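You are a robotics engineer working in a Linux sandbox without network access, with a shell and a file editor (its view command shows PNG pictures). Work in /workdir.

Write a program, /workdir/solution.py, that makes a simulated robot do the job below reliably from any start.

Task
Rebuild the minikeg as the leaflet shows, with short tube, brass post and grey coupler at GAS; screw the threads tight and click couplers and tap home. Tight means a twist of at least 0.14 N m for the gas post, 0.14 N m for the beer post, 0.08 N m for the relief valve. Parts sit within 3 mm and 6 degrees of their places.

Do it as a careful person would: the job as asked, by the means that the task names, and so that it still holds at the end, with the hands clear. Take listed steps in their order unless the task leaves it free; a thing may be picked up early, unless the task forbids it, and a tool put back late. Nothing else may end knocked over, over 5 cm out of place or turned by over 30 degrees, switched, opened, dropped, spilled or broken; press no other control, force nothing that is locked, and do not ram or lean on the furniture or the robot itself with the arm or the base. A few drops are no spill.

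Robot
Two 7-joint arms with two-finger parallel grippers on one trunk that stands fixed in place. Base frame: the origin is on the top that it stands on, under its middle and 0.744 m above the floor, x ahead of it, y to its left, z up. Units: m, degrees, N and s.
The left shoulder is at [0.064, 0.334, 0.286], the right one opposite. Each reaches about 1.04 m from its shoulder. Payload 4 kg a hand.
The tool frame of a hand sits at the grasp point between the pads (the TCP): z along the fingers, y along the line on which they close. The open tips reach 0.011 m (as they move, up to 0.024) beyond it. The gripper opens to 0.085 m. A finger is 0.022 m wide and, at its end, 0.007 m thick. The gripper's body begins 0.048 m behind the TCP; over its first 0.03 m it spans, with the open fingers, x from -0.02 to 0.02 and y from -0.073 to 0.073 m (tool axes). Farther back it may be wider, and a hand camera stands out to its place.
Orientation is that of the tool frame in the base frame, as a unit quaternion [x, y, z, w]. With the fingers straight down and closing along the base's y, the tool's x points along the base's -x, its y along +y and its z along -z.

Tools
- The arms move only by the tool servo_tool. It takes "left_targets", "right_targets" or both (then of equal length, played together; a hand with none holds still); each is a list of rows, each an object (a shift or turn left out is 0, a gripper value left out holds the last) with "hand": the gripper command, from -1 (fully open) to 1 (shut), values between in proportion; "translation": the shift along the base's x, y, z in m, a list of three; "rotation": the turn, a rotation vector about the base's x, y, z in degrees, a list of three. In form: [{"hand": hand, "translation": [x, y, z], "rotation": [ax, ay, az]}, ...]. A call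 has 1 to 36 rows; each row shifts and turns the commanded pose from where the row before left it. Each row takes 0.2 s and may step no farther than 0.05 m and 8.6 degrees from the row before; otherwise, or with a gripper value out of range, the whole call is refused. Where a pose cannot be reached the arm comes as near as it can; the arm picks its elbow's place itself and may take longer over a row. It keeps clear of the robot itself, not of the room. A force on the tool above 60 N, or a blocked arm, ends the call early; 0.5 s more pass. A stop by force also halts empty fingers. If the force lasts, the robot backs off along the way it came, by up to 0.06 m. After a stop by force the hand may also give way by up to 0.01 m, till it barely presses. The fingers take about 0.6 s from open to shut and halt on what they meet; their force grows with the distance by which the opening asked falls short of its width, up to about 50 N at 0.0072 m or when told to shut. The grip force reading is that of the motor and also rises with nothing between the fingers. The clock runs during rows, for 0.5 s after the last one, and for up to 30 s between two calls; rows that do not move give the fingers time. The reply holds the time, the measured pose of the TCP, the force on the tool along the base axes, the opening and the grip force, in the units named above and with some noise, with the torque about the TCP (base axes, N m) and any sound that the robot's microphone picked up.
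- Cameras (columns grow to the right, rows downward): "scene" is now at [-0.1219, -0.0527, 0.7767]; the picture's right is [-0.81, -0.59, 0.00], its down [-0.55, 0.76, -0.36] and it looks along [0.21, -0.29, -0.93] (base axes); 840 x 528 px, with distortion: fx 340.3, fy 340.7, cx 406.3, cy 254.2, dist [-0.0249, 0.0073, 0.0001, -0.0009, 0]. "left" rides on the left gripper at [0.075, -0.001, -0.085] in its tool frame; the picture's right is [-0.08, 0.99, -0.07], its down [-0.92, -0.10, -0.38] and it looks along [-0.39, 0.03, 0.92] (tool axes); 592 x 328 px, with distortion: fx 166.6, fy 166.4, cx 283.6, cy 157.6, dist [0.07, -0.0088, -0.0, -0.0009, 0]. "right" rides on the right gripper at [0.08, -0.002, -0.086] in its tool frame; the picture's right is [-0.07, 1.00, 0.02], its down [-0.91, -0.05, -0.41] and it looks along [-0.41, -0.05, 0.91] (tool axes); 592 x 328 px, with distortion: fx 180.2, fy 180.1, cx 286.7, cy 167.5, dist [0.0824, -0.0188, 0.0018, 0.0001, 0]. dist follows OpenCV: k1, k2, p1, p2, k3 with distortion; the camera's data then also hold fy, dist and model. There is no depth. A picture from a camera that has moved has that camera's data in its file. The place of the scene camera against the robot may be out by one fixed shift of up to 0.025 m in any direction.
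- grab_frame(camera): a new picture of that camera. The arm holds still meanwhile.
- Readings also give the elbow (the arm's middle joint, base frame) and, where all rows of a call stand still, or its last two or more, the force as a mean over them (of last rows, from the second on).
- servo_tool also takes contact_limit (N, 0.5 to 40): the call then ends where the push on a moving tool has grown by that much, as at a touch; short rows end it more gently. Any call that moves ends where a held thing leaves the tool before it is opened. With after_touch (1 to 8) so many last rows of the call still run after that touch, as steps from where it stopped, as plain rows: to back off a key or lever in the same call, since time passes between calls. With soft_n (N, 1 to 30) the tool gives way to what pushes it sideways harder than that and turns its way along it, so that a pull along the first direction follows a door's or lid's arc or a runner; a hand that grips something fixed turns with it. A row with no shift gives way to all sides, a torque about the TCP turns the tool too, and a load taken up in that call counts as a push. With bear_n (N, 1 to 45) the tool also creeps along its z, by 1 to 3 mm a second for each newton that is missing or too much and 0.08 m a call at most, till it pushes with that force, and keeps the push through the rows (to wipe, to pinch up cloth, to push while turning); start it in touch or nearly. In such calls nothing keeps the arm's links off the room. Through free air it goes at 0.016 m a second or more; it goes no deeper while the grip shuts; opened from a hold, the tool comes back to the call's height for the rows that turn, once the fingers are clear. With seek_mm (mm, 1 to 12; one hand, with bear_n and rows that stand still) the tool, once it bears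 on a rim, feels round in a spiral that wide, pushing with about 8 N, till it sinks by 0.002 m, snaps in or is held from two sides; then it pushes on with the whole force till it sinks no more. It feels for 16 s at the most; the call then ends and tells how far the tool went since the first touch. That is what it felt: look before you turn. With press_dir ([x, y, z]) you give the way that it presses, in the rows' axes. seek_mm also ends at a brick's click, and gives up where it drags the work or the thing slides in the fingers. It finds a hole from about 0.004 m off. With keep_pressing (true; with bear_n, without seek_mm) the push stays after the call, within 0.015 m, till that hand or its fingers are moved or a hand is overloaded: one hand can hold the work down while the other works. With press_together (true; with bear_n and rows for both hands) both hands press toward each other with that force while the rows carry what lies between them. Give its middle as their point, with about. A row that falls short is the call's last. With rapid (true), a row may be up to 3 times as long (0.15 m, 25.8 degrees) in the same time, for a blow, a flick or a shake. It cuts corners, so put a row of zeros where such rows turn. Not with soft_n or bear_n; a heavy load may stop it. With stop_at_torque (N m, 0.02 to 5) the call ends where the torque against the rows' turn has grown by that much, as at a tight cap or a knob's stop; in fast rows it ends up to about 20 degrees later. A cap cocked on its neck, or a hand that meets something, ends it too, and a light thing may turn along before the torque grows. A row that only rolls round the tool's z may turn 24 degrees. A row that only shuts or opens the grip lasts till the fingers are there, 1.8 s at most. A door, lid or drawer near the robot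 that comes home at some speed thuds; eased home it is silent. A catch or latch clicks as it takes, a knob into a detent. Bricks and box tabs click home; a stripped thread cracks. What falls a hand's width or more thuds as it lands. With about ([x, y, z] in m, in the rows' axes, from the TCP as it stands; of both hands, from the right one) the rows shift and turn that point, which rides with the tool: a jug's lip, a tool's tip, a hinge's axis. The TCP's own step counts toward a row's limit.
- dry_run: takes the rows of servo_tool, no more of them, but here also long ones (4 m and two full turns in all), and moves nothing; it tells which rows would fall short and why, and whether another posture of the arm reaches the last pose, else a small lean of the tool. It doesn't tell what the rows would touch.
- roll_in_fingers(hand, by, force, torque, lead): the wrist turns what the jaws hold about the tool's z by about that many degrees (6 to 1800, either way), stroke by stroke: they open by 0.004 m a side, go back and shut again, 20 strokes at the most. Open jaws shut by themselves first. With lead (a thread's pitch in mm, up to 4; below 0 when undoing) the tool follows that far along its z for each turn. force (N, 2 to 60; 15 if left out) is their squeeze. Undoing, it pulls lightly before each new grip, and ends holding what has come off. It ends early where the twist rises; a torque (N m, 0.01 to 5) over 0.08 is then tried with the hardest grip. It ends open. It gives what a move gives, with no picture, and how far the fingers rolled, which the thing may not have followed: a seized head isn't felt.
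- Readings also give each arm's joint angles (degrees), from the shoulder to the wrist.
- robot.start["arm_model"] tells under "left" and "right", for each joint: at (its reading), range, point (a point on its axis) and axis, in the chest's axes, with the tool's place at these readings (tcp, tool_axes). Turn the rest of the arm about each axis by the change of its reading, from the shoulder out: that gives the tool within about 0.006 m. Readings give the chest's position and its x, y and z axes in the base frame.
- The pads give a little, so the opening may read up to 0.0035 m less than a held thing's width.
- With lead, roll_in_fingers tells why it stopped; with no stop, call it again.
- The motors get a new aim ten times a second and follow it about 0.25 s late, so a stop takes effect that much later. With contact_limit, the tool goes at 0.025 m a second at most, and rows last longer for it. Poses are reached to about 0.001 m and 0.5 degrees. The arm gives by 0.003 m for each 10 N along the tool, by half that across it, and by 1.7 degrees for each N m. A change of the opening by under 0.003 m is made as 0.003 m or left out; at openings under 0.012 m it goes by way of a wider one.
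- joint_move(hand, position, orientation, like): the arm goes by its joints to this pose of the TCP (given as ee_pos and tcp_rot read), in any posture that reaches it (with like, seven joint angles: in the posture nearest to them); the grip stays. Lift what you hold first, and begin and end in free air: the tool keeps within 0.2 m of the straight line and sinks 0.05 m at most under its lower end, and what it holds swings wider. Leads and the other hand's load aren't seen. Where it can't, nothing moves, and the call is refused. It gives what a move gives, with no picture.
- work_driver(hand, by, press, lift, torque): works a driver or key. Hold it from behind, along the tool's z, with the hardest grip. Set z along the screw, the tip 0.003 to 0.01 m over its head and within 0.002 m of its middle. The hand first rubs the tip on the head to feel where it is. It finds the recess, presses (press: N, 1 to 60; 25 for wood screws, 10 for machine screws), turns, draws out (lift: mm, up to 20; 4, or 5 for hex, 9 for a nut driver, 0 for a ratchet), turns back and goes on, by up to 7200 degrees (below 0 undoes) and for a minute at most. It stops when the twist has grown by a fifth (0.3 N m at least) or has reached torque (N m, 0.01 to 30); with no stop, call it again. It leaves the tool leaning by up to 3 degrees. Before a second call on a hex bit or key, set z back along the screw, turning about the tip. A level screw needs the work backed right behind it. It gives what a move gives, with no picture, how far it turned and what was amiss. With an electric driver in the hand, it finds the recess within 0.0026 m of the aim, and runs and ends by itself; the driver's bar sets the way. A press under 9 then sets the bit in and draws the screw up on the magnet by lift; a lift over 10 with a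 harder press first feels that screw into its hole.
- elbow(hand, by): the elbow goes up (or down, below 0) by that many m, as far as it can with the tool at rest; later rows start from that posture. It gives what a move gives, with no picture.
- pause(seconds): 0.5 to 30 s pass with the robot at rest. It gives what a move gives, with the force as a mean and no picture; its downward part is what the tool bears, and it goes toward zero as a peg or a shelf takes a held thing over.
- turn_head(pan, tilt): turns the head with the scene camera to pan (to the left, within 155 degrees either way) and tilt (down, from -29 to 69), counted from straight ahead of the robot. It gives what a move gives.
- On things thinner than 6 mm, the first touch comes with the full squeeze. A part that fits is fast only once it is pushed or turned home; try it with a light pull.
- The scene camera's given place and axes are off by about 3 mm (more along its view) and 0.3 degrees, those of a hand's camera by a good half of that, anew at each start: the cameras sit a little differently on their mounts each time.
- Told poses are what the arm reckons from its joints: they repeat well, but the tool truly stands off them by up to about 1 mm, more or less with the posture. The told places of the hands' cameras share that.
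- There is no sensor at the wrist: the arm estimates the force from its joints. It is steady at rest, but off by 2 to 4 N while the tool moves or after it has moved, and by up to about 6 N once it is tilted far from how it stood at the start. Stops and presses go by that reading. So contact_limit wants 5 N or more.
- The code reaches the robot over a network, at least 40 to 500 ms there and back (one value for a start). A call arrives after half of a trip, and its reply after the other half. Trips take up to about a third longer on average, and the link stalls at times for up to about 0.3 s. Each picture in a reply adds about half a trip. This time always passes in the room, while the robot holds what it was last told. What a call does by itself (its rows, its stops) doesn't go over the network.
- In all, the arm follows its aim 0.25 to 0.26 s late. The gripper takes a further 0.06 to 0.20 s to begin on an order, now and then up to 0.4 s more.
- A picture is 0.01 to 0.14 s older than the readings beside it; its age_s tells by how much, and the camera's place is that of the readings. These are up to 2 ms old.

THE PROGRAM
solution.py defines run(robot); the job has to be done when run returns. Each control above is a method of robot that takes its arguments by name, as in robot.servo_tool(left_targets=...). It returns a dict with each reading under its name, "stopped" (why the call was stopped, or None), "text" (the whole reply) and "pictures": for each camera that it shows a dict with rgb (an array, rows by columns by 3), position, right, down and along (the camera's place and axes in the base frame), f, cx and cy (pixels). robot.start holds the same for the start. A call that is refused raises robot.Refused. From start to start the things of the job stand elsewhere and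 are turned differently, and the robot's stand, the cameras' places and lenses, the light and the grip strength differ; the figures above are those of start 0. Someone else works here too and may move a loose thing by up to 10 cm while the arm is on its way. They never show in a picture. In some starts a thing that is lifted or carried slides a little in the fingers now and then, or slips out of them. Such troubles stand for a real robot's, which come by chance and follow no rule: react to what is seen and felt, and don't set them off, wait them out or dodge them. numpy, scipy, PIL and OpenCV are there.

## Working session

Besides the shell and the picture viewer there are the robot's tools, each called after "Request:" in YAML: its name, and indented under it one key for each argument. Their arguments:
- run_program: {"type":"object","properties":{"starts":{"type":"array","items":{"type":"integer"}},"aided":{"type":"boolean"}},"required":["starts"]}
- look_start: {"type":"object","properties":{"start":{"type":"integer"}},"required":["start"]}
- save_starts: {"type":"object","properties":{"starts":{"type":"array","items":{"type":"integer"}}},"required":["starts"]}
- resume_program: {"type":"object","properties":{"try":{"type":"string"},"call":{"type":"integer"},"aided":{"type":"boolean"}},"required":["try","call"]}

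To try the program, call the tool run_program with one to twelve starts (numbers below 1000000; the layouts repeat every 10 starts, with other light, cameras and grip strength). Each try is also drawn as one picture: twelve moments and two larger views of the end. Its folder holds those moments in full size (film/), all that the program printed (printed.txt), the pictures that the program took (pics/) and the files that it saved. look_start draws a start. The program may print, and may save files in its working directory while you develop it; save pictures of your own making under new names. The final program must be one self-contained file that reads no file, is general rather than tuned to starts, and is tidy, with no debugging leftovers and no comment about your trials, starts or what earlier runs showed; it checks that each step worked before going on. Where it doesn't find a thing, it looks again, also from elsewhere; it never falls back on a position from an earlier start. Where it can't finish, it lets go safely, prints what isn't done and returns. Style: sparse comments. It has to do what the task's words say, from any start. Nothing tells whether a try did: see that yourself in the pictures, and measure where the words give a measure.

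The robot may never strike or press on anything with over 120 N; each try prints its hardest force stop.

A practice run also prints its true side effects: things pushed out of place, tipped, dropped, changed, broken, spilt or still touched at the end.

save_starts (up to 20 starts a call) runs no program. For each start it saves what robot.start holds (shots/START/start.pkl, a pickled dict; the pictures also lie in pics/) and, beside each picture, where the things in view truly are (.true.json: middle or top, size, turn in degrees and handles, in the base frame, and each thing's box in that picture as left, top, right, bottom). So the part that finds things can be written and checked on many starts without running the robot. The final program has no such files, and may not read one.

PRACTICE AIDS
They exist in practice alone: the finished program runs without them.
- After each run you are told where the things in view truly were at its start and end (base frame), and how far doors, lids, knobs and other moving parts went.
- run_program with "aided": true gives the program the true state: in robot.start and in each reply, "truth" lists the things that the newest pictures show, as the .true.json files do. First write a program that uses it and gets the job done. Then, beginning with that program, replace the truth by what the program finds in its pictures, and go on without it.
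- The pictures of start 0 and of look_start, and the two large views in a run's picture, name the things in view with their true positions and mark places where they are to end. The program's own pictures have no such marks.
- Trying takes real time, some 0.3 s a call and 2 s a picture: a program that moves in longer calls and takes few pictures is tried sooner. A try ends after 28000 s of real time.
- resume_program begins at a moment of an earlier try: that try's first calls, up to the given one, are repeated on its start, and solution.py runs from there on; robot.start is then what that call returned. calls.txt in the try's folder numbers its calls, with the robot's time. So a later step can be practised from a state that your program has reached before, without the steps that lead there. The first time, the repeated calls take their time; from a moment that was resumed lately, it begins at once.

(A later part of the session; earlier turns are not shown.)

```bash
cd /workdir && cat src/10_geometry.py src/20_parts.py src/30_vision.py
```

```text
"""Rebuilds the minikeg: relief valve, dip tubes, poppets, posts, couplers and tap."""
from collections import Counter
from contextlib import suppress
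from copy import copy
from dataclasses import dataclass, replace
from functools import cached_property
from itertools import islice

import cv2
import numpy as np
from scipy.sparse.csgraph import dijkstra
from scipy.spatial.transform import Rotation

MM = 0.001
UP = np.array([0.0, 0.0, 1.0])


class Trouble(Exception):
    """A step did not work out, but may be tried again."""


class Refusal(Trouble):
    """The robot would not run a call."""


class Impasse(Exception):
    """The job cannot go on."""


# ---------------------------------------------------------------- geometry

def unit(v):
    v = np.asarray(v, float)
    return v / np.linalg.norm(v, axis=-1, keepdims=True)


def pose(at=(0, 0, 0), turn=(0, 0, 0)):
    """4x4 transform from a position and a rotation vector in radians."""
    T = np.eye(4)
    T[:3, :3] = cv2.Rodrigues(np.asarray(turn, float))[0]
    T[:3, 3] = at
    return T


def spin(axis, degrees):
    return pose(turn=np.radians(degrees) * np.eye(3)['xyz'.index(axis)])


def raised(T, height):
    return pose(height * UP) @ T


def apply(T, points):
    return np.asarray(points, float) @ T[:3, :3].T + T[:3, 3]


def inverse(T):
    return np.linalg.inv(T)


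def turn_between(A, B):
    """Rotation vector that takes the orientation of A to that of B."""
    return Rotation.from_matrix(B[:3, :3] @ A[:3, :3].T).as_rotvec()


def degrees_between(a, b):
    return np.degrees(np.arccos(np.clip(np.dot(unit(a), unit(b)), -1, 1)))


def angle_about(axis, a, b):
    """Radians from a to b round an axis that is square to both."""
    return np.arctan2((np.cross(a, b) * axis).sum(-1), (a * b).sum(-1))


def heading(v):
    return np.degrees(np.arctan2(v[1], v[0]))


def flat_distance(a, b):
    return np.linalg.norm(np.asarray(a)[..., :2] - np.asarray(b)[..., :2], axis=-1)


class Solid:
    """Convex body turned from a profile of (height, radius) pairs in mm."""

    def __init__(self, profile, paint='steel', sides=28, place=np.eye(4), stretch=(1, 1), weight=1.0):
        height, radius = np.array(profile, float).T * MM
        angle = (np.arange(sides) + 0.5) * 2 * np.pi / sides
        radius = radius / np.cos(np.pi / sides) ** (1 if sides < 8 else 0.5)
        ring = np.stack([np.outer(radius, np.cos(angle)) * stretch[0], np.outer(radius, np.sin(angle)) * stretch[1],
                         np.repeat(height[:, None], sides, 1)], -1)
        ring = apply(place, ring)
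        after = np.roll(ring, -1, 1)
        normals = unit(np.cross(after[:-1] - ring[:-1], ring[1:] - ring[:-1])).reshape(-1, 3)
        self.normals = np.vstack([normals, -place[:3, 2], place[:3, 2]])
        anchors = np.vstack([ring[:-1].reshape(-1, 3), ring[0, 0], ring[-1, 0]])
        self.offsets = (self.normals * anchors).sum(1)
        face = np.arange(len(normals)).reshape(-1, sides)
        below = np.vstack([np.full(sides, len(normals)), face])
        above = np.vstack([face, np.full(sides, len(normals) + 1)])
        self.starts = np.vstack([ring.reshape(-1, 3), ring[:-1].reshape(-1, 3)])
        self.ends = np.vstack([after.reshape(-1, 3), ring[1:].reshape(-1, 3)])
        self.left = np.concatenate([below.ravel(), np.roll(face, 1, 1).ravel()])
        self.right = np.concatenate([above.ravel(), face.ravel()])
        self.sharp = (self.normals[self.left] * self.normals[self.right]).sum(1) < 0.75
        self.corners = ring.reshape(-1, 3)
        self.middle = self.corners.mean(0)
        self.paint, self.weight = paint, weight

    def moved(self, T):
        other = copy(self)
        other.starts, other.ends, other.corners, other.middle = (apply(T, p) for p in (self.starts, self.ends, self.corners, self.middle))
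        other.normals = self.normals @ T[:3, :3].T
        other.offsets = self.offsets + other.normals @ T[:3, 3]
        return other

    def crossing(self, eye, points):
        """Where the lines from the eye (0) through the points (1) enter the solid; inf if they miss it."""
        rate = (points - eye) @ self.normals.T
        with np.errstate(divide='ignore', invalid='ignore'):
            t = (self.offsets - self.normals @ eye) / rate
        enter = np.where(rate < 0, t, -np.inf).max(1)
        leave = np.where(rate > 0, t, np.inf).min(1)
        return np.where((enter < leave) & (leave > 0), enter, np.inf)


def box(low, high, **more):
    low, high = np.array(low, float), np.array(high, float)
    centre = pose((low + high) / 2 * [MM, MM, 0])
    place = more.pop('place', np.eye(4)) @ centre
    return Solid([(low[2], 1), (high[2], 1)], sides=4, stretch=(high - low)[:2] / 2, place=place, **more)


def hole(height, radius, **more):
    return Solid([(height - 0.05, radius), (height + 0.05, radius)], 'hole', **more)


def outline(solids, eye, spacing):
    """Visible edges of a body: points, directions, weights, and whether each borders on the background."""
    found = []
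    for index, s in enumerate(solids):
        facing = s.normals @ eye > s.offsets
        rim = facing[s.left] != facing[s.right]
        shown = np.flatnonzero(rim | (facing[s.left] & s.sharp))
        span = s.ends[shown] - s.starts[shown]
        seen = np.linalg.norm(np.cross(span, unit(s.starts[shown] - eye)), axis=1)
        count = np.ceil(seen / spacing + 1e-9).astype(int)
        edge = np.repeat(np.arange(len(shown)), count)
        along = (np.arange(len(edge)) - (np.cumsum(count) - count)[edge] + 0.5) / count[edge]
        found.append(np.column_stack([s.starts[shown][edge] + along[:, None] * span[edge], unit(span)[edge],
                                      (seen / count)[edge] * s.weight, rim[shown][edge], np.full(len(edge), index)]))
    found = np.vstack(found)
    found = found[found[:, 6] > 0.02 * spacing]
    points, owner = found[:, :3], found[:, 8]
    nearest = np.full(len(points), np.inf)
    for index, s in enumerate(solids):
        others = owner != index
        nearest[others] = np.minimum(nearest[others], s.crossing(eye, points[others]))
    keep = nearest > 1 - 1e-5
    outer = (found[:, 7] > 0) & np.isinf(nearest)
    return points[keep], found[keep, 3:6], found[keep, 6], outer[keep]


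# ---------------------------------------------------------------- the kit (sizes in mm, origin at a part's foot)

def post(paint):
    return [Solid([(0, 13), (26, 13)], paint, sides=6), Solid([(26, 12.7), (29, 12.6), (29.6, 11.2)], paint, weight=0.5),
            Solid([(29.6, 7.6), (46.7, 7.6), (48, 6.3)], paint), hole(0, 9.8), hole(48, 4.1)]


def coupler(paint):
    return [Solid([(0, 14.4), (38.6, 14.4), (42, 11.9)], paint), Solid([(3, 16.5), (10.2, 16.5)], paint), hole(0, 10.2)]


def tube(length):
    return [Solid([(length - 1.3, 8), (length, 8)]), Solid([(0, 4.3), (length - 1.3, 4.3)]), hole(length, 3.5)]


def pipe(start, end, radius, **more):
    """A steel pipe between two points (x, z)."""
    out, up = np.subtract(end, start)
    place = pose([start[0] * MM, 0, start[1] * MM]) @ spin('y', np.degrees(np.arctan2(out, up)))
    return Solid([(0, radius), (np.hypot(out, up), radius)], place=place, **more)


SHAPES = {
    'relief valve': [Solid([(8.8, 10), (26, 10), (27, 9)], 'red'), Solid([(0, 4.3), (8.8, 4.3)], 'brass', weight=1.5),
                     Solid([(27, 2.2), (29, 2.2)], 'pin', weight=0.5)],
    'short tube': tube(44),
    'long tube': tube(127),
    'poppet': [Solid([(7.5, 5.9), (20, 6.1)]), Solid([(20, 2.9), (39.5, 2.9), (41, 1.8)]), Solid([(0, 2.8), (7.5, 2.8)], weight=0.5)],
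    'gas post': post('brass'),
    'beer post': post('steel'),
    'gas coupler': coupler('grey') + [pipe((14.3, 30), (35.5, 30), 3.6, weight=1.5)],
    'beer coupler': coupler('black') + [hole(42, 5.5)],
    'tap': [Solid([(15, 9.9), (38.7, 9.9), (41, 7.5)]), Solid([(41, 4), (69.4, 7), (73, 5.5)], 'blue'),
            Solid([(0, 5), (15, 5)], weight=0.3), pipe((9.8, 30.3), (39.7, 30.3), 3.5), pipe((39.7, 30.3), (46, 21), 3.5, weight=0.5)],
}

POSTS = ('gas post', 'beer post')
LENGTH = {kind: max(s.corners[:, 2].max() for s in solids if s.paint != 'hole') for kind, solids in SHAPES.items()}

# How a part can rest: its tilt, its roll about its own axis, and the turn after which it looks the same.
RESTS = {
    'relief valve': [(90, 0, 360), (0, 0, 0), (180, 0, 0)],
    'short tube': [(0, 0, 0), (84.6, 0, 360), (180, 0, 0)],
    'long tube': [(88.2, 0, 360), (0, 0, 0)],
    'poppet': [(0, 0, 0), (90, 0, 360)],
    'gas post': [(90, 0, 360), (0, 0, 60), (180, 0, 60)],
    'beer post': [(90, 0, 360), (0, 0, 60), (180, 0, 60)],
    'gas coupler': [(93.5, 73, 360), (93.5, -73, 360), (0, 0, 360), (180, 0, 360)],
    'beer coupler': [(93.9, 0, 360), (0, 0, 0), (180, 0, 0)],
    'tap': [(90, 82, 360), (90, -82, 360), (0, 0, 360)],
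}


def resting(kind, tilt, roll):
    """Pose of a part that rests on z = 0 with its middle over the origin."""
    T = spin('y', tilt) @ spin('z', roll) @ pose([0, 0, -LENGTH[kind] / 2])
    return raised(T, -min(apply(T, s.corners)[:, 2].min() for s in SHAPES[kind] if s.paint != 'hole'))


# How deep a part may stand in a block's hole.
SINKS = {'relief valve': 8.8 * MM, 'short tube': 42 * MM, 'long tube': 125 * MM, 'poppet': 7.5 * MM, 'tap': 15 * MM}

PORTS = {'GAS': np.array([-58, 0, 0]) * MM, 'BEER': np.array([58, 0, 0]) * MM, 'lid': np.array([0, -32, 0]) * MM}


def port(name, paint):
    place = pose(PORTS[name])
    return [Solid([(141.4, 16), (142.2, 16)], paint, place=place),
            Solid([(142.2, 9.15), (152.3, 9.15), (153.4, 8)], place=place, weight=0.3), hole(152, 5.3, place=place)]


KEG_RADIUS, KEG_TOP, BOSS_TOP = 96 * MM, 142 * MM, 153.4
KEG_PORTS = port('GAS', 'red') + port('BEER', 'blue')
KEG_BODY = [Solid([(9, 94.5), (123, 94.5), (141.2, 83)], sides=48, weight=0.3), Solid([(0, 96), (9, 96)], 'black', 48, weight=0.3)]
KEG_LID = [Solid([(141.2, 1), (142, 1)], stretch=(32, 56), weight=0.3), hole(152, 5, place=pose(PORTS['lid']))]
KEG = KEG_BODY + KEG_PORTS + KEG_LID

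TABLE = np.array([0.75, 1.4])
LEAFLET = [box([-1, -210, 0], [0, 210, 305], place=spin('y', -30)), box([-193, -210, 0], [-2, 210, 1])]
BLOCKS = np.array([[190, 60, 40], [190, 60, 20], [190, 20, 60], [190, 40, 60]]) * MM


# ---------------------------------------------------------------- pictures

BINS = 12


def sample(image, uv):
    count = uv.size // 2
    flat = np.zeros(((count // 1024 + 1) * 1024, 2), np.float32)
    flat[:count] = uv.reshape(-1, 2)
    values = cv2.remap(image, flat.reshape(-1, 1024, 2), None, cv2.INTER_LINEAR)
    return values.reshape(len(flat), -1)[:count].reshape(uv.shape[:-1] + image.shape[2:])


def blur(image, sigma):
    return cv2.GaussianBlur(image, (0, 0), sigma)


class View:
    """A picture with its camera, its colour edges and the solids known to hide parts of it."""

    def __init__(self, picture, tool=None):
        u, _, vt = np.linalg.svd(np.column_stack([picture['right'], picture['down'], picture['along']]))
        self.T = pose(picture['position'])
        self.T[:3, :3] = u @ vt
        self.tool = tool
        self.focal = np.array([picture['f'], picture.get('fy', picture['f'])], float)
        self.centre = np.array([picture['cx'], picture['cy']], float)
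        self.dist = np.array(picture.get('dist', np.zeros(5)), float)
        self.rgb = np.asarray(picture['rgb'], np.float32)[..., :3]
        self.size = np.array(self.rgb.shape[1::-1])
        self.usable = np.zeros(self.rgb.shape[:2], np.float32)
        self.usable[3:-3, 3:-3] = 1
        self.widest = np.linalg.norm(self.undistort(np.array([[0, 0], [1, 0], [0, 1], [1, 1]]) * self.size), axis=1).max()
        self.tensor = self.edge_tensor()

    @property
    def eye(self):
        return self.T[:3, 3]

    def edge_tensor(self):
        """Per pixel, the xx, xy and yy energy of sharp colour edges in units of the picture's grain."""
        mix = np.array([[1, 1, 1], [1, -1, 0], [1, 1, -2]], np.float32) / np.sqrt([[3], [2], [6]], dtype=np.float32)
        image = self.rgb @ mix.T
        level = np.sqrt(blur(image[..., 0], 5) + 25)[..., None]

        def slopes(sigma):
            smooth = blur(image, sigma)
            return [cv2.Sobel(smooth, cv2.CV_32F, *d, ksize=1) / level for d in ((1, 0), (0, 1))]
        (gx, gy), (wx, wy) = slopes(0.9), slopes(3.0)
        grain = np.median(np.hypot(gx - wx, gy - wy).reshape(-1, 3), axis=0)
        grain = np.hypot(grain, np.array([0.11, 0.04, 0.04], np.float32))
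        gx, gy, wx, wy = gx / grain, gy / grain, wx / grain, wy / grain
        tensor = np.stack([(gx * gx).sum(2), (gx * gy).sum(2), (gy * gy).sum(2)], -1)
        broad = np.sqrt((wx * wx + wy * wy).sum(2) / (tensor[..., 0] + tensor[..., 2] + 1e-6))
        return tensor * (np.clip(1.1 - broad, 0, 0.7) ** 2 / 0.49)[..., None]

    def undistort(self, uv):
        K = np.array([[self.focal[0], 0, self.centre[0]], [0, self.focal[1], self.centre[1]], [0, 0, 1]])
        uv = np.asarray(uv, float).reshape(-1, 1, 2)
        return cv2.undistortPointsIter(uv, K, self.dist, None, None, (3, 40, 1e-6)).reshape(-1, 2)

    def rays(self, uv):
        flat = self.undistort(uv)
        return unit(np.column_stack([flat, np.ones(len(flat))]) @ self.T[:3, :3].T)

    def at_height(self, uv, z):
        rays = self.rays(uv)
        return self.eye + rays * (z - self.eye[2]) / np.minimum(rays[:, 2:], -1e-3)

    def project(self, points):
        local = (np.asarray(points, float) - self.eye) @ self.T[:3, :3]
        depth = np.maximum(local[..., 2], np.hypot(local[..., 0], local[..., 1]) / (1.15 * self.widest) + 1e-9)
        x, y = local[..., 0] / depth, local[..., 1] / depth
        k1, k2, p1, p2, k3 = self.dist
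        r2 = x * x + y * y
        gain = 1 + r2 * (k1 + r2 * (k2 + r2 * k3))
        bent = np.stack([x * gain + 2 * p1 * x * y + p2 * (r2 + 2 * x * x),
                         y * gain + 2 * p2 * x * y + p1 * (r2 + 2 * y * y)], -1)
        return np.where((depth > local[..., 2])[..., None], -1e3, bent * self.focal + self.centre)

    def mask(self, obstacles, level):
        """Marks as unusable the pixels in which one of the obstacles hides that level."""
        columns, rows = -(-self.size // 4)
        far = self.at_height(np.stack(np.meshgrid(np.arange(columns), np.arange(rows)), -1) * 4 + 1.5, level)
        hidden = np.any([o.hides(self.eye, far) for o in obstacles] + [np.zeros(len(far))], axis=0).reshape(rows, columns).astype(np.float32)
        self.usable[cv2.resize(hidden, None, fx=4, fy=4)[:self.size[1], :self.size[0]] > 0.2] = 0

    def erase(self, solids, T):
        """Marks as unusable the edges of a known body."""
        for uv in self.edges_of(solids, T, 1.0)[1]:
            cv2.circle(self.usable, np.round(uv).astype(int).tolist(), 2, 0, -1)

    def shows(self, points, within=np.inf):
        """Whether each point is in plain sight, and no farther off than that."""
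        return (sample(self.usable, self.project(points)) > 0.9) & (np.linalg.norm(points - self.eye, axis=-1) < within)

    def scale(self, point):
        """Pixels a metre at this point."""
        return self.focal[0] / max((point - self.eye) @ self.T[:3, 2], 0.02)

    def edges_of(self, solids, T, step=2.0):
        """A body's outline in this picture: points on the body, pixels, normals, weights, outer or not."""
        scale = self.scale(apply(T, solids[0].middle))
        points, directions, weights, outer = outline(solids, apply(inverse(T), self.eye), step / scale)
        uv = self.project(apply(T, points))
        along = self.project(apply(T, points + 1e-5 * directions)) - uv
        normals = unit(along[:, ::-1] * [1, -1] + 1e-12)
        return points, uv, normals, weights * scale * np.where(outer, 1, 0.6), outer

    def strength(self, uv, normals):
        """Strength of the edges at these pixels that run across the normals."""
        xx, xy, yy = np.moveaxis(sample(self.tensor, uv), -1, 0)
        nx, ny = normals[..., 0], normals[..., 1]
        return np.sqrt(np.maximum((xx - yy) * (nx * nx - ny * ny) + 4 * xy * nx * ny, 0))

    @cached_property
    def evidence(self):
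        """For each of BINS directions of the normal, how much each pixel speaks for an edge (below zero: against)."""
        grid = np.stack(np.meshgrid(*map(np.arange, self.size)), -1).astype(np.float32)
        xx, xy, yy = np.moveaxis(self.tensor, -1, 0)
        maps = []
        for angle in np.arange(BINS) * np.pi / BINS:
            energy = np.maximum((xx - yy) * np.cos(2 * angle) + 2 * xy * np.sin(2 * angle), 0).astype(np.float32)
            normal = np.float32([np.cos(angle), np.sin(angle)])
            beside = np.maximum(*(cv2.remap(energy, grid + s * normal, None, cv2.INTER_LINEAR) for s in (-1, 1)))
            ridge = (energy >= beside) * energy / (energy + 12)
            maps.append(np.minimum(3.2 * blur(ridge, 1.2), 1) - 1.2 * blur(ridge, 5) - 0.2)
        return np.array(maps)

    def votes(self, uv, normals):
        """The evidence for edges at these pixels."""
        u, v = (np.clip(uv[..., i] + 0.5, 0, self.size[i] - 1).astype(int) for i in (0, 1))
        direction = np.round(np.arctan2(normals[..., 1], normals[..., 0]) * BINS / np.pi).astype(int) % BINS
        pixel = v * self.size[0] + u
        return self.evidence.take(direction * self.usable.size + pixel) * self.usable.take(pixel)

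    def nearest_edges(self, uv, normals, reach):
        """Offset along each normal to the likeliest edge, and how sure that edge is (0 to 1)."""
        offsets = np.arange(-np.ceil(reach) - 0.5, np.ceil(reach) + 0.6, 0.5)
        profile = self.strength(uv[:, None] + offsets[:, None] * normals[:, None], normals[:, None])
        before, peak, after = profile[:, :-2], profile[:, 1:-1], profile[:, 2:]
        where = offsets[1:-1] + 0.25 * (after - before) / np.maximum(2 * peak - before - after, 1e-6)
        sure = np.where((peak > before) & (peak >= after), peak ** 2 / (peak ** 2 + 12), 0)
        best = (sure * np.exp(-(np.clip(where, -99, 99) / reach) ** 2)).argmax(1)[:, None]
        sure = np.take_along_axis(sure, best, 1)[:, 0]
        return np.where(sure > 0, np.take_along_axis(where, best, 1)[:, 0], 0), sure


def refine(sights, spread, reaches=(4, 3, 2, 1.5, 1.2)):
    """Fits x to the edges, held near zero by its spread. A sight is a view, a body's solids and its pose as a function of x."""
    spread = np.asarray(spread, float)
    x = np.zeros(len(spread))
    for reach in reaches:
        rows, misses, trust = [], [], []
        for view, solids, place in sights:
            points, uv, normals, weights, _ = view.edges_of(solids, place(x))
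            offset, sure = view.nearest_edges(uv, normals, reach)
            moved = view.project([apply(place(x + dx), points) for dx in np.diag(spread * 1e-3)]) - uv
            rows.append(1e3 * (moved * normals).sum(-1).T)
            misses.append(offset)
            trust.append(sure * weights * (sample(view.usable, uv) > 0.9))
        J, miss, trust = np.vstack(rows), np.concatenate(misses), np.concatenate(trust)
        step = np.zeros(len(x))
        for width in (reach, reach / 2, reach / 3):
            w = 0.5 * trust / (1 + ((miss - J @ step) / width) ** 2)
            step = np.linalg.solve(J.T * w @ J + np.eye(len(x)), J.T * w @ miss - x / spread)
        x = x + step * spread
    return x


def support(views, solids, T):
    """Share of a body's visible outline that lies on edges, and the visible length in pixels."""
    gained = total = 0.0
    for view in views:
        _, uv, normals, weights, _ = view.edges_of(solids, T)
        offset, sure = view.nearest_edges(uv, normals, 1.5)
        weights = weights * (sample(view.usable, uv) > 0.9)
        gained += weights @ (sure * np.exp(-(offset / 1.2) ** 2))
        total += weights.sum()
    return gained / (total + 1e-9), total


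def best_shift(views, solids, T, shifts):
    """The best of some small shifts of a body, with its vote."""
    total = np.zeros(len(shifts))
    for view in views:
        points, uv, normals, weights, _ = view.edges_of(solids, T, 3.0)
        points = apply(T, np.vstack([solids[0].middle, points]))
        rates = (view.project(points + MM * np.eye(3)[:, None]) - view.project(points)) / MM
        moved = view.project(points[0] + shifts) - view.project(points[0])
        total += view.votes(uv + moved[:, None] + np.tensordot(shifts, rates[:, 1:] - rates[:, :1], 1), normals) @ weights
    return total.max(), pose(shifts[total.argmax()]) @ T


def disc(radius, step):
    """Level shifts that fill a circle."""
    line = np.arange(-(radius // step), radius // step + 1) * step
    shifts = np.stack(np.meshgrid(line, line, [0.0]), -1).reshape(-1, 3)
    return shifts[np.linalg.norm(shifts, axis=1) <= radius]


def colour(views, solids, T, paint):
    """Median colour of what the views show of a body's solids of that paint."""
    seen = [np.zeros((0, 3))]
    for view in views:
        eye = apply(inverse(T), view.eye)
        for solid in solids:
            if solid.paint == paint:
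                points = solid.middle + (solid.corners - solid.middle) * np.array([0.3, 0.55, 0.8])[:, None, None]
                points = points.reshape(-1, 3)
                first = np.argmin([s.crossing(eye, points) for s in solids], axis=0) == solids.index(solid)
                uv = view.project(apply(T, points[first]))
                seen.append(sample(view.rgb, uv)[sample(view.usable, uv) > 0.9])
    seen = np.vstack(seen)
    return np.median(seen, axis=0) if len(seen) else np.full(3, 128.0)
```

```bash
cd /workdir && cat src/40_motion.py
```

```text
# ---------------------------------------------------------------- the robot

def tip_reach(opening):
    """How far the fingertips stand beyond the TCP."""
    return -0.0327 + np.sqrt(0.05715 ** 2 - (opening / 2 - 0.0057) ** 2)


def hand_balls(opening):
    """Balls (x, y, z, radius) that cover the hand; the first PAD_BALLS of them are the pads."""
    half, tip = opening / 2, tip_reach(opening)
    pads = [(x, s * (half + 0.0035), tip - z, 0.0045) for s in (-1, 1) for x in (-0.007, 0.007) for z in (0.005, 0.017, 0.029)]
    near, far = np.array([half + 0.012, tip - 0.05]), np.array([0.046 + 0.13 * opening, -0.062 - 0.17 * opening])
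    links = [(0, s * y, z, 0.021) for s in (-1, 1) for y, z in np.linspace(near, far, 3)]
    body = [(0, -0.02, -0.07, 0.026), (0, 0.02, -0.07, 0.026), (-0.044, 0, -0.094, 0.021), (0.08, 0, -0.095, 0.031)]
    body += [(0.062, y, -0.152, 0.027) for y in (-0.03, 0, 0.03)] + [(0, 0, -z, 0.045) for z in (0.122, 0.16, 0.2, 0.24)]
    return np.array(pads + links + body)


PAD_BALLS, WIDE, LIGHT_GIVE = 12, 0.085, 1.2 * MM


def part_balls(kind):
    """Balls that cover a part, in its own frame."""
    balls = []
    for solid in SHAPES[kind]:
        if solid.paint != 'hole':
            axis = solid.normals[-1]
            along = (solid.corners - solid.middle) @ axis
            radius = np.linalg.norm(solid.corners - solid.middle - along[:, None] * axis, axis=1).max()
            inset = min(radius, np.ptp(along) / 2)
            for s in np.linspace(along.min() + inset, along.max() - inset, int(np.ptp(along) / 0.015) + 1):
                balls.append([*(solid.middle + s * axis), radius])
    return np.array(balls)


@dataclass
class Obstacle:
    """A box, or a cylinder round its z, with its middle at T."""
    T: np.ndarray
    half: np.ndarray
    round: bool = False

    def distance(self, points):
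        local = np.abs((points - self.T[:3, 3]) @ self.T[:3, :3])
        x, y, z = np.moveaxis(local, -1, 0)
        over = [np.hypot(x, y) - self.half[0]] if self.round else [x - self.half[0], y - self.half[1]]
        over = np.array(over + [z - self.half[2]])
        return np.sqrt((np.maximum(over, 0) ** 2).sum(0)) + np.minimum(over.max(0), 0)

    def hides(self, eye, points):
        """Whether the obstacle stands between the eye and each point."""
        start, ends = apply(inverse(self.T), eye), apply(inverse(self.T), points)
        rate = ends - start + 1e-12
        a, b = (-self.half - start) / rate, (self.half - start) / rate
        enter, leave = np.minimum(a, b), np.maximum(a, b)
        if self.round:
            square = (rate[..., :2] ** 2).sum(-1)
            middle = -(rate[..., :2] @ start[:2]) / square
            chord = middle ** 2 - (start[:2] @ start[:2] - self.half[0] ** 2) / square
            chord = np.where(chord > 0, np.sqrt(np.abs(chord)), -9)
            enter[..., :2], leave[..., :2] = (middle - chord)[..., None], (middle + chord)[..., None]
        return np.maximum(enter.max(-1), 0) < np.minimum(leave.min(-1), 1)


def column(foot, radius, height):
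    return Obstacle(pose(np.add(foot, height / 2 * UP)), np.array([radius, radius, height / 2]), True)


def rod(a, b, radius):
    axis = unit(b - a)
    across = np.cross(UP, axis)
    T = pose((a + b) / 2, unit(across + 1e-9) * np.arccos(np.clip(axis[2], -1, 1)))
    return Obstacle(T, np.array([radius, radius, np.linalg.norm(b - a) / 2]), True)


def finger_boxes(tool, opening):
    """Boxes round what a hand's camera sees of its own gripper."""
    half, tip = opening / 2, tip_reach(opening)
    boxes = [Obstacle(pose([0, 0, -0.078]), np.array([0.022, 0.05, 0.033]))]
    for s in (-1, 1):
        near, far = np.array([0, s * (half + 0.012), tip - 0.04]), np.array([0, s * (0.032 + 0.13 * opening), -0.075])
        link = pose((near + far) / 2) @ spin('x', -np.degrees(np.arctan2(*(near - far)[1:])))
        boxes += [Obstacle(pose([0, s * (half + 0.0035), tip - 0.025]), np.array([0.012, 0.0047, 0.025])),
                  Obstacle(pose([0, s * (half + 0.011), tip - 0.03]), np.array([0.009, 0.007, 0.026])),
                  Obstacle(link, np.array([0.021, 0.017, np.linalg.norm(near - far) / 2 + 0.008]))]
    return [Obstacle(tool @ b.T, b.half) for b in boxes]


MAST = [column([0, 0, 0], 0.055, 0.12), Obstacle(pose([-0.005, 0, 0.14]), np.array([0.075, 0.04, 0.08])),
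        rod(np.array([0, 0, 0.15]), np.array([-0.15, 0, 0.72]), 0.028), column([-0.14, 0, 0.68], 0.13, 0.25)]


class Link:
    """The robot's controls, their newest readings, and how many push fits have been heard to click and not to pop."""

    def __init__(self, robot):
        self.robot = robot
        self.readings = dict(robot.start)
        self.knocks = self.clicks = 0

    def call(self, control, **arguments):
        try:
            reply = getattr(self.robot, control)(**arguments)
        except self.robot.Refused as refusal:
            raise Refusal(f'{control} was refused: {refusal}')
        self.readings.update(reply)
        heard = str(reply.get('heard'))
        self.clicks += heard.count('snap') + heard.count('click') - heard.count('pop')
        return reply


class Arm:
    """One arm: its readings, its kinematics and its plain moves. The aim is the pose last commanded."""

    def __init__(self, link, name):
        self.link, self.name = link, name
        start = link.robot.start
        model = start['arm_model'][name]
        origin, axes = np.array(start['chest position']), np.array(start['chest axes']).T
        self.zero = np.radians(model['at'])
        self.low, self.high = np.radians(model['range']).T
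        self.pivots = origin + np.array(model['point']) @ axes.T
        self.axes = unit(np.array(model['axis']) @ axes.T)
        self.tcp, self.tool_axes = origin + axes @ model['tcp'], axes @ np.array(model['tool_axes']).T
        self.base = self.pivots[0] * [1, 1, 0]
        self.rest = self.base + [0.17, 0.29 * np.sign(self.base[1]), 0.36]
        self.plate = Obstacle(pose(self.base), np.array([0.054, 0.054, 0.02]))
        self.camera_fix = np.eye(4)
        self.aim, self.load = self.tool, None

    def reading(self, what):
        return np.array(self.link.readings[f'{self.name}_{what}'], float)

    @property
    def tool(self):
        T = pose(self.reading('ee_pos'))
        T[:3, :3] = Rotation.from_quat(self.reading('tcp_rot')).as_matrix()
        return T

    @property
    def joints(self):
        return np.radians(self.reading('joint angles'))

    @property
    def opening(self):
        return float(self.reading('gripper_width'))

    @property
    def force(self):
        return np.linalg.norm(self.reading('ft_force'))

    def forward(self, q):
        """For each posture: the tool's pose, and a point on and the direction of each joint's axis."""
        change = np.atleast_2d(q) - self.zero
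        R, t = np.tile(np.eye(3), (len(change), 1, 1)), np.zeros((len(change), 3))
        pivots, axes = [], []
        for pivot, axis, angle in zip(self.pivots, self.axes, change.T[:, :, None, None]):
            pivots.append(R @ pivot + t)
            axes.append(R @ axis)
            K = np.cross(np.eye(3), axis)
            R = R @ (np.eye(3) + np.sin(angle) * K + (1 - np.cos(angle)) * (K @ K))
            t = pivots[-1] - R @ pivot
        T = np.tile(np.eye(4), (len(change), 1, 1))
        T[:, :3, :3], T[:, :3, 3] = R @ self.tool_axes, R @ self.tcp + t
        return T, np.stack(pivots, 1), np.stack(axes, 1)

    def solve(self, goals, q, rounds=14):
        """Postures for tool poses, from the seeds q whose third joint is kept; also whether each is valid."""
        q = np.array(q, float)
        for _ in range(rounds):
            T, pivots, axes = self.forward(q)
            turn = Rotation.from_matrix(goals[:, :3, :3] @ T[:, :3, :3].transpose(0, 2, 1)).as_rotvec()
            error = np.hstack([goals[:, :3, 3] - T[:, :3, 3], 0.3 * turn])
            J = np.concatenate([np.cross(axes, T[:, None, :3, 3] - pivots), 0.3 * axes], 2)
            J[:, 2] = 0
            step = (J @ np.linalg.solve(J.transpose(0, 2, 1) @ J + 5e-5 * np.eye(6), error[..., None]))[..., 0]
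            q += step / np.maximum(1, np.abs(step).max(1, keepdims=True) / 0.7)
        q = (q + np.pi) % (2 * np.pi) - np.pi
        margin = np.radians([8, 5, 8, 1.2, 8, 4, 7])
        within = ((q > self.low + margin) & (q < self.high - margin)).all(1) & (q[:, 3] > np.radians(13))
        return q, within & (np.linalg.norm(error, axis=1) < 0.001)

    def seeds(self, goals, swivel):
        """Elbow-up postures close to those for the tool poses."""
        wrist = goals[:, :3, 3] - 0.31 * goals[:, :3, 2] - self.pivots[1]
        ahead = np.cross(self.axes[1], UP)
        out = np.hypot(wrist[:, 0], wrist[:, 1])
        span = np.clip(np.hypot(out, wrist[:, 2]), 0.2, 0.73)
        q = np.zeros((len(goals), 7))
        q[:, 0] = self.zero[0] + self.axes[0, 2] * (np.arctan2(wrist[:, 1], wrist[:, 0]) - np.arctan2(ahead[1], ahead[0]))
        q[:, 1] = np.arctan2(out, wrist[:, 2]) - np.arccos((0.421 ** 2 + span ** 2 - 0.314 ** 2) / (2 * 0.421 * span))
        q[:, 3] = np.pi - np.arccos((0.421 ** 2 + 0.314 ** 2 - span ** 2) / (2 * 0.421 * 0.314))
        q[:, 2] = swivel
        T, _, axes = self.forward(q)
        bend = np.cross(T[:, :3, 2], goals[:, :3, 2])
        q[:, 4] = angle_about(axes[:, 4], axes[:, 5], bend)
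        q[:, 5] = np.clip(np.arctan2(np.linalg.norm(bend, axis=1), (T[:, :3, 2] * goals[:, :3, 2]).sum(1)), 0.3, 2.2)
        T, _, axes = self.forward(q)
        q[:, 6] = angle_about(axes[:, 6], T[:, :3, 1], goals[:, :3, 1])
        return q

    def balls(self, q, opening, load=None):
        """Centres and radii of balls that cover pads, hand, load, forearm and upper arm, in this order."""
        T, pivots, _ = self.forward(q)
        hand = hand_balls(opening)
        if load is not None:
            carried = part_balls(load.kind)
            hand = np.vstack([hand, np.column_stack([apply(load.T, carried[:, :3]), carried[:, 3]])])
        centres = [hand[:, :3] @ T[:, :3, :3].transpose(0, 2, 1) + T[:, None, :3, 3]]
        for a, b, count in ((5, 3, 6), (3, 1, 7)):
            share = np.arange(count)[:, None] / count
            centres.append(pivots[:, None, a] * (1 - share) + pivots[:, None, b] * share)
        return np.concatenate(centres, 1), np.concatenate([hand[:, 3], np.full(6, 0.055), np.full(7, 0.062)])

    def limbs(self):
        """The arm as it stands now, as obstacles."""
        T, pivots, _ = self.forward(self.joints)
        T, pivots = T[0], pivots[0]
        beyond = [(a - 0.05 * unit(b - a), b + 0.05 * unit(b - a)) for a, b in (pivots[[1, 3]], pivots[[3, 5]])]
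        return [column(self.base, 0.05, 0.33), rod(*beyond[0], 0.06), rod(*beyond[1], 0.055),
                rod(apply(T, [0, 0, -0.35]), apply(T, [0, 0, -0.1]), 0.05),
                Obstacle(T @ pose([0.02, 0, -0.07]), np.array([0.08, 0.075, 0.1]))]

    def command(self, control, aim, **arguments):
        """Runs a move. A stop that it did not ask for is trouble, and a third knock ends the job."""
        stopped = self.link.call(control, **arguments)['stopped']
        self.aim = self.tool if stopped else aim
        if stopped and 'left the tool' in stopped:
            raise Trouble('it has slipped out of the hand')
        if stopped and not {'contact_limit', 'stop_at_torque'} & set(arguments):
            self.link.knocks += 1
            raise (Impasse if self.link.knocks > 2 else Trouble)(stopped)
        return not stopped

    def slide(self, goal, step=0.04, **options):
        """Straight move of the tool; tells whether it ran to its end."""
        shift, turn = goal[:3, 3] - self.aim[:3, 3], np.degrees(turn_between(self.aim, goal))
        count = int(np.clip(np.ceil(max(np.linalg.norm(shift) / step, np.linalg.norm(turn) / 8)), 1, 36))
        rows = [{'translation': (shift / count).tolist(), 'rotation': (turn / count).tolist()}] * count
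        return self.command('servo_tool', goal, **{f'{self.name}_targets': rows}, **options)

    def miss(self, goal):
        """Distance from a pose, with a turn counted at a lever of 0.1 m."""
        return np.linalg.norm(goal[:3, 3] - self.tool[:3, 3]) + 0.1 * np.linalg.norm(turn_between(self.tool, goal))

    def settle(self, goal):
        """Straight move through free air, checked at its end."""
        for _ in range(2):
            self.slide(goal, 0.015)
            if self.miss(goal) < 2.5 * MM:
                return
            self.aim = self.tool
        raise Trouble('the hand does not get to its place')

    def feel(self, goal):
        """Slow, straight move; tells whether it got there, and backs off from a touch."""
        back = self.aim[:3, 3] - goal[:3, 3]
        if np.linalg.norm(back) < 0.1 * MM or self.slide(goal, 0.006, contact_limit=10):
            return True
        self.slide(pose(0.012 * unit(back)) @ self.aim)
        self.aim = self.tool
        return False

    @property
    def give(self):
        """How far the tool is held above its aim."""
        return self.tool[2, 3] - self.aim[2, 3]

    def lower(self, depth, give=LIGHT_GIVE):
        """Lowers the tool in small steps, by that depth at most, till it rests on something; tells whether it does."""
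        end = self.aim[2, 3] - depth
        while self.give < give:
            if self.aim[2, 3] < end + 0.1 * MM:
                return False
            self.slide(raised(self.aim, max(end - self.aim[2, 3], -2 * MM)))
        self.ease_off()
        return True

    def ease_off(self):
        self.slide(raised(self.aim, self.give - 0.3 * MM), 1.5 * MM)

    def rise(self, height):
        self.slide(raised(self.aim, height), 0.02)

    def set_opening(self, opening):
        rows = [{'hand': float(np.clip(1 - opening / 0.0425, -1, 1))}]
        self.command('servo_tool', self.aim, **{f'{self.name}_targets': rows})

    def roll(self, degrees, torque, lead):
        """Grips, rolls clockwise and opens; gives the reason for a stop."""
        stopped = self.link.call('roll_in_fingers', hand=self.name, by=degrees, torque=torque, lead=lead)['stopped']
        self.aim = self.tool
        return stopped or ''

    def swing(self, q, splits=2):
        """Move by the joints to a posture, in halves where the robot finds no way in one."""
        goal = self.forward(q)[0][0]
        try:
            self.command('joint_move', goal, hand=self.name, position=goal[:3, 3].tolist(), like=np.degrees(q).tolist(),
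                         orientation=Rotation.from_matrix(goal[:3, :3]).as_quat().tolist())
        except Refusal:
            if not splits:
                raise
            for posture in ((self.joints + q) / 2, q):
                self.swing(posture, splits - 1)


@dataclass
class Approach:
    """A way to a tool pose: the posture at a hover above it, and the posture at the pose."""
    arm: Arm
    index: int
    goal: np.ndarray
    hover: np.ndarray
    posture: np.ndarray
    cost: float


class Planner:
    """Finds postures and paths that keep an arm clear of what is known to be in the room."""

    def __init__(self, arms, scene):
        self.arms, self.scene = arms, scene
        self.random = np.random.default_rng(0)

    def other(self, arm):
        return self.arms[1 - self.arms.index(arm)]

    def clearance(self, arm, q, opening, load=None, skip=(), moving=False):
        """For each posture, the smallest gap at the pads and load, and the smallest gap elsewhere."""
        centres, radii = arm.balls(q, opening, load)
        hand = len(radii) - 13
        gaps = centres[..., 2] - self.scene.table_z
        low, high = centres.min((0, 1)), centres.max((0, 1))
        neighbour = self.other(arm).limbs()[:None if moving else 1]
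        for obstacle in self.scene.obstacles(skip) + MAST + neighbour:
            if obstacle.distance((low + high) / 2) < np.linalg.norm(high - low) / 2 + 0.1:
                gaps = np.minimum(gaps, obstacle.distance(centres))
        gaps[:, :hand + 1] = np.minimum(gaps[:, :hand + 1], column(arm.base, 0.06, 0.34).distance(centres[:, :hand + 1]))
        upper = np.linalg.norm(centres[:, :hand, None] - centres[:, None, -7:], axis=-1).min(2) - 0.062
        gaps[:, :hand] = np.minimum(gaps[:, :hand], upper)
        gaps -= radii
        fine = np.r_[:PAD_BALLS, len(hand_balls(opening)):hand]
        return gaps[:, fine].min(1), np.delete(gaps[:, :-2], fine, 1).min(1)

    def approaches(self, arm, goals, opening, lift, load=None, skip=()):
        """Ways to those of the tool poses that the arm can reach straight down from a hover, best first."""
        goals = np.reshape(goals, (-1, 4, 4))
        swivels = np.radians([0, 30, -30, 65, -65])
        index = np.tile(np.arange(len(goals)), len(swivels))
        swivel = np.repeat(swivels, len(goals))
        near = np.linalg.norm(goals[index, :3, 3] - 0.31 * goals[index, :3, 2] - arm.pivots[1], axis=1) < 0.75
        index, swivel = index[near], swivel[near]
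        if not len(index):
            return []
        q, ok = arm.solve(goals[index], arm.seeds(goals[index], swivel))
        index, q = index[ok], q[ok]
        if not len(index):
            return []
        hover, ok = arm.solve(pose(lift * UP) @ goals[index], q, 7)
        ok &= (np.abs(hover - q).max(1) < 1.0) & (np.minimum(q[:, 5], hover[:, 5]) > np.radians(10))
        index, q, hover = index[ok], q[ok], hover[ok]
        if not len(index):
            return []
        steps = np.linspace(0, 1, 2 + int(lift / 0.03))[:, None, None] if lift else np.zeros((1, 1, 1))
        fine, wide = self.clearance(arm, (q + steps * (hover - q)).reshape(-1, 7), opening, None, skip)
        fine, wide = fine.reshape(len(steps), -1).min(0), wide.reshape(len(steps), -1).min(0)
        ok = (fine > 0) & (wide > 0.002) if lift else (fine > 0.018) & (wide > 0.008)
        if load is not None:
            ok &= self.clearance(arm, hover, opening, load, skip)[0] > 0.003
        to_limit = np.degrees(np.minimum(np.minimum(q, hover) - arm.low, arm.high - np.maximum(q, hover)))
        cost = (0.25 * np.abs(hover - arm.joints).max(1) + 0.5 * np.abs(q[:, 2]) + (np.clip(1 - to_limit / 25, 0, 1) ** 2).sum(1)
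                + 3 * np.clip(1 - wide / 0.03, 0, 1) ** 2 + np.clip(1 - q[:, 5] / 0.5, 0, 1))
        order = [i for i in np.argsort(cost) if ok[i]]
        best = {index[i]: i for i in reversed(order)}
        return [Approach(arm, index[i], goals[index[i]], hover[i], q[i], cost[i]) for i in order if best[index[i]] == i]

    def detours(self, arm, start, goal, count):
        """Postures over those given and between them, with the hand higher."""
        shares = np.r_[[0] * 3, [1] * 3, [0.5] * 3, np.clip(self.random.uniform(-0.3, 1.3, count), 0, 1)][:, None]
        shifts = np.vstack([np.outer([0.05, 0.12, 0.2] * 3, UP), self.random.uniform([-0.15, -0.15, 0.03], [0.15, 0.15, 0.35], (count, 3))])
        seeds = start + shares * (goal - start)
        poses, (first, last) = arm.forward(seeds)[0], arm.forward([start, goal])[0][:, :3, 3]
        poses[:, :3, 3] = first + shares * (last - first) + shifts
        found, ok = arm.solve(poses, seeds)
        return found[ok & (np.abs(found - seeds).max(1) < 2)]

    def route(self, arm, start, goal, opening, load, moving=False):
        """Postures to pass on the way between two; a load stays over the table."""
        ends = np.array([start, goal])
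        levers = np.array([0.6, 0.6, 0.3, 0.55, 0.25, 0.33, 0.1])

        def gaps(q):
            return np.minimum(*self.clearance(arm, q, opening, load, moving=moving))
        end_gaps, end_places = gaps(ends), arm.forward(ends)[0][:, :3, 3]

        def free(q, margin):
            places = arm.forward(q)[0][:, :3, 3]
            apart = np.linalg.norm(places[:, None] - end_places, axis=2)
            clear = gaps(q) > np.minimum(margin, (np.minimum(end_gaps, 0.02) - 0.003 + 0.2 * apart).min(1))
            inside = self.scene.inside_table
            return clear & (load is None or inside(places) > min(margin, inside(end_places).min() - 0.01))

        def joined(a, b, margin):
            return free(np.linspace(a, b, 8 + int(np.linalg.norm((a - b) * levers) / 0.015)), margin).all()

        if joined(*ends, 0.025):
            return ends
        for count, margin in ((12, 0.025), (40, 0.018), (70, 0.008)):
            vias = np.vstack([ends, self.detours(arm, *ends, count)])
            nodes = vias[free(vias, margin)]
            lengths = np.linalg.norm((nodes[:, None] - nodes) * levers, axis=2) + 0.08
            for share in (0.5, 0.25, 0.75):
                a, b = np.nonzero(np.triu(np.isfinite(lengths)))
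                blocked = ~free(nodes[a] + share * (nodes[b] - nodes[a]), margin)
                lengths[a[blocked], b[blocked]] = lengths[b[blocked], a[blocked]] = np.inf
            while (onward := dijkstra(lengths, indices=1, return_predecessors=True)[1])[0] >= 0:
                path = [0]
                while path[-1] != 1 and joined(nodes[path[-1]], nodes[onward[path[-1]]], margin):
                    path.append(onward[path[-1]])
                if path[-1] == 1:
                    return nodes[path]
                lengths[path[-1], onward[path[-1]]] = lengths[onward[path[-1]], path[-1]] = np.inf
        return []

    def travel(self, arm, goal):
        """Moves the arm to a posture, if a path leads there."""
        path = self.route(arm, arm.joints, goal, arm.opening, arm.load, moving=True)
        for a, b in zip(path, path[1:]):
            hops = int((np.abs(b - a) / np.r_[[0.8] * 6, 2]).max()) + 1
            for q in np.linspace(a, b, hops + 1)[1:]:
                if np.abs(q - arm.joints).max() > 0.005:
                    arm.swing(q)
        return len(path) > 0


def from_above(at, direction):
    """Tool pose with the fingers down and the camera's side toward a direction in degrees."""
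    return pose(at) @ spin('z', direction) @ spin('x', 180)
```

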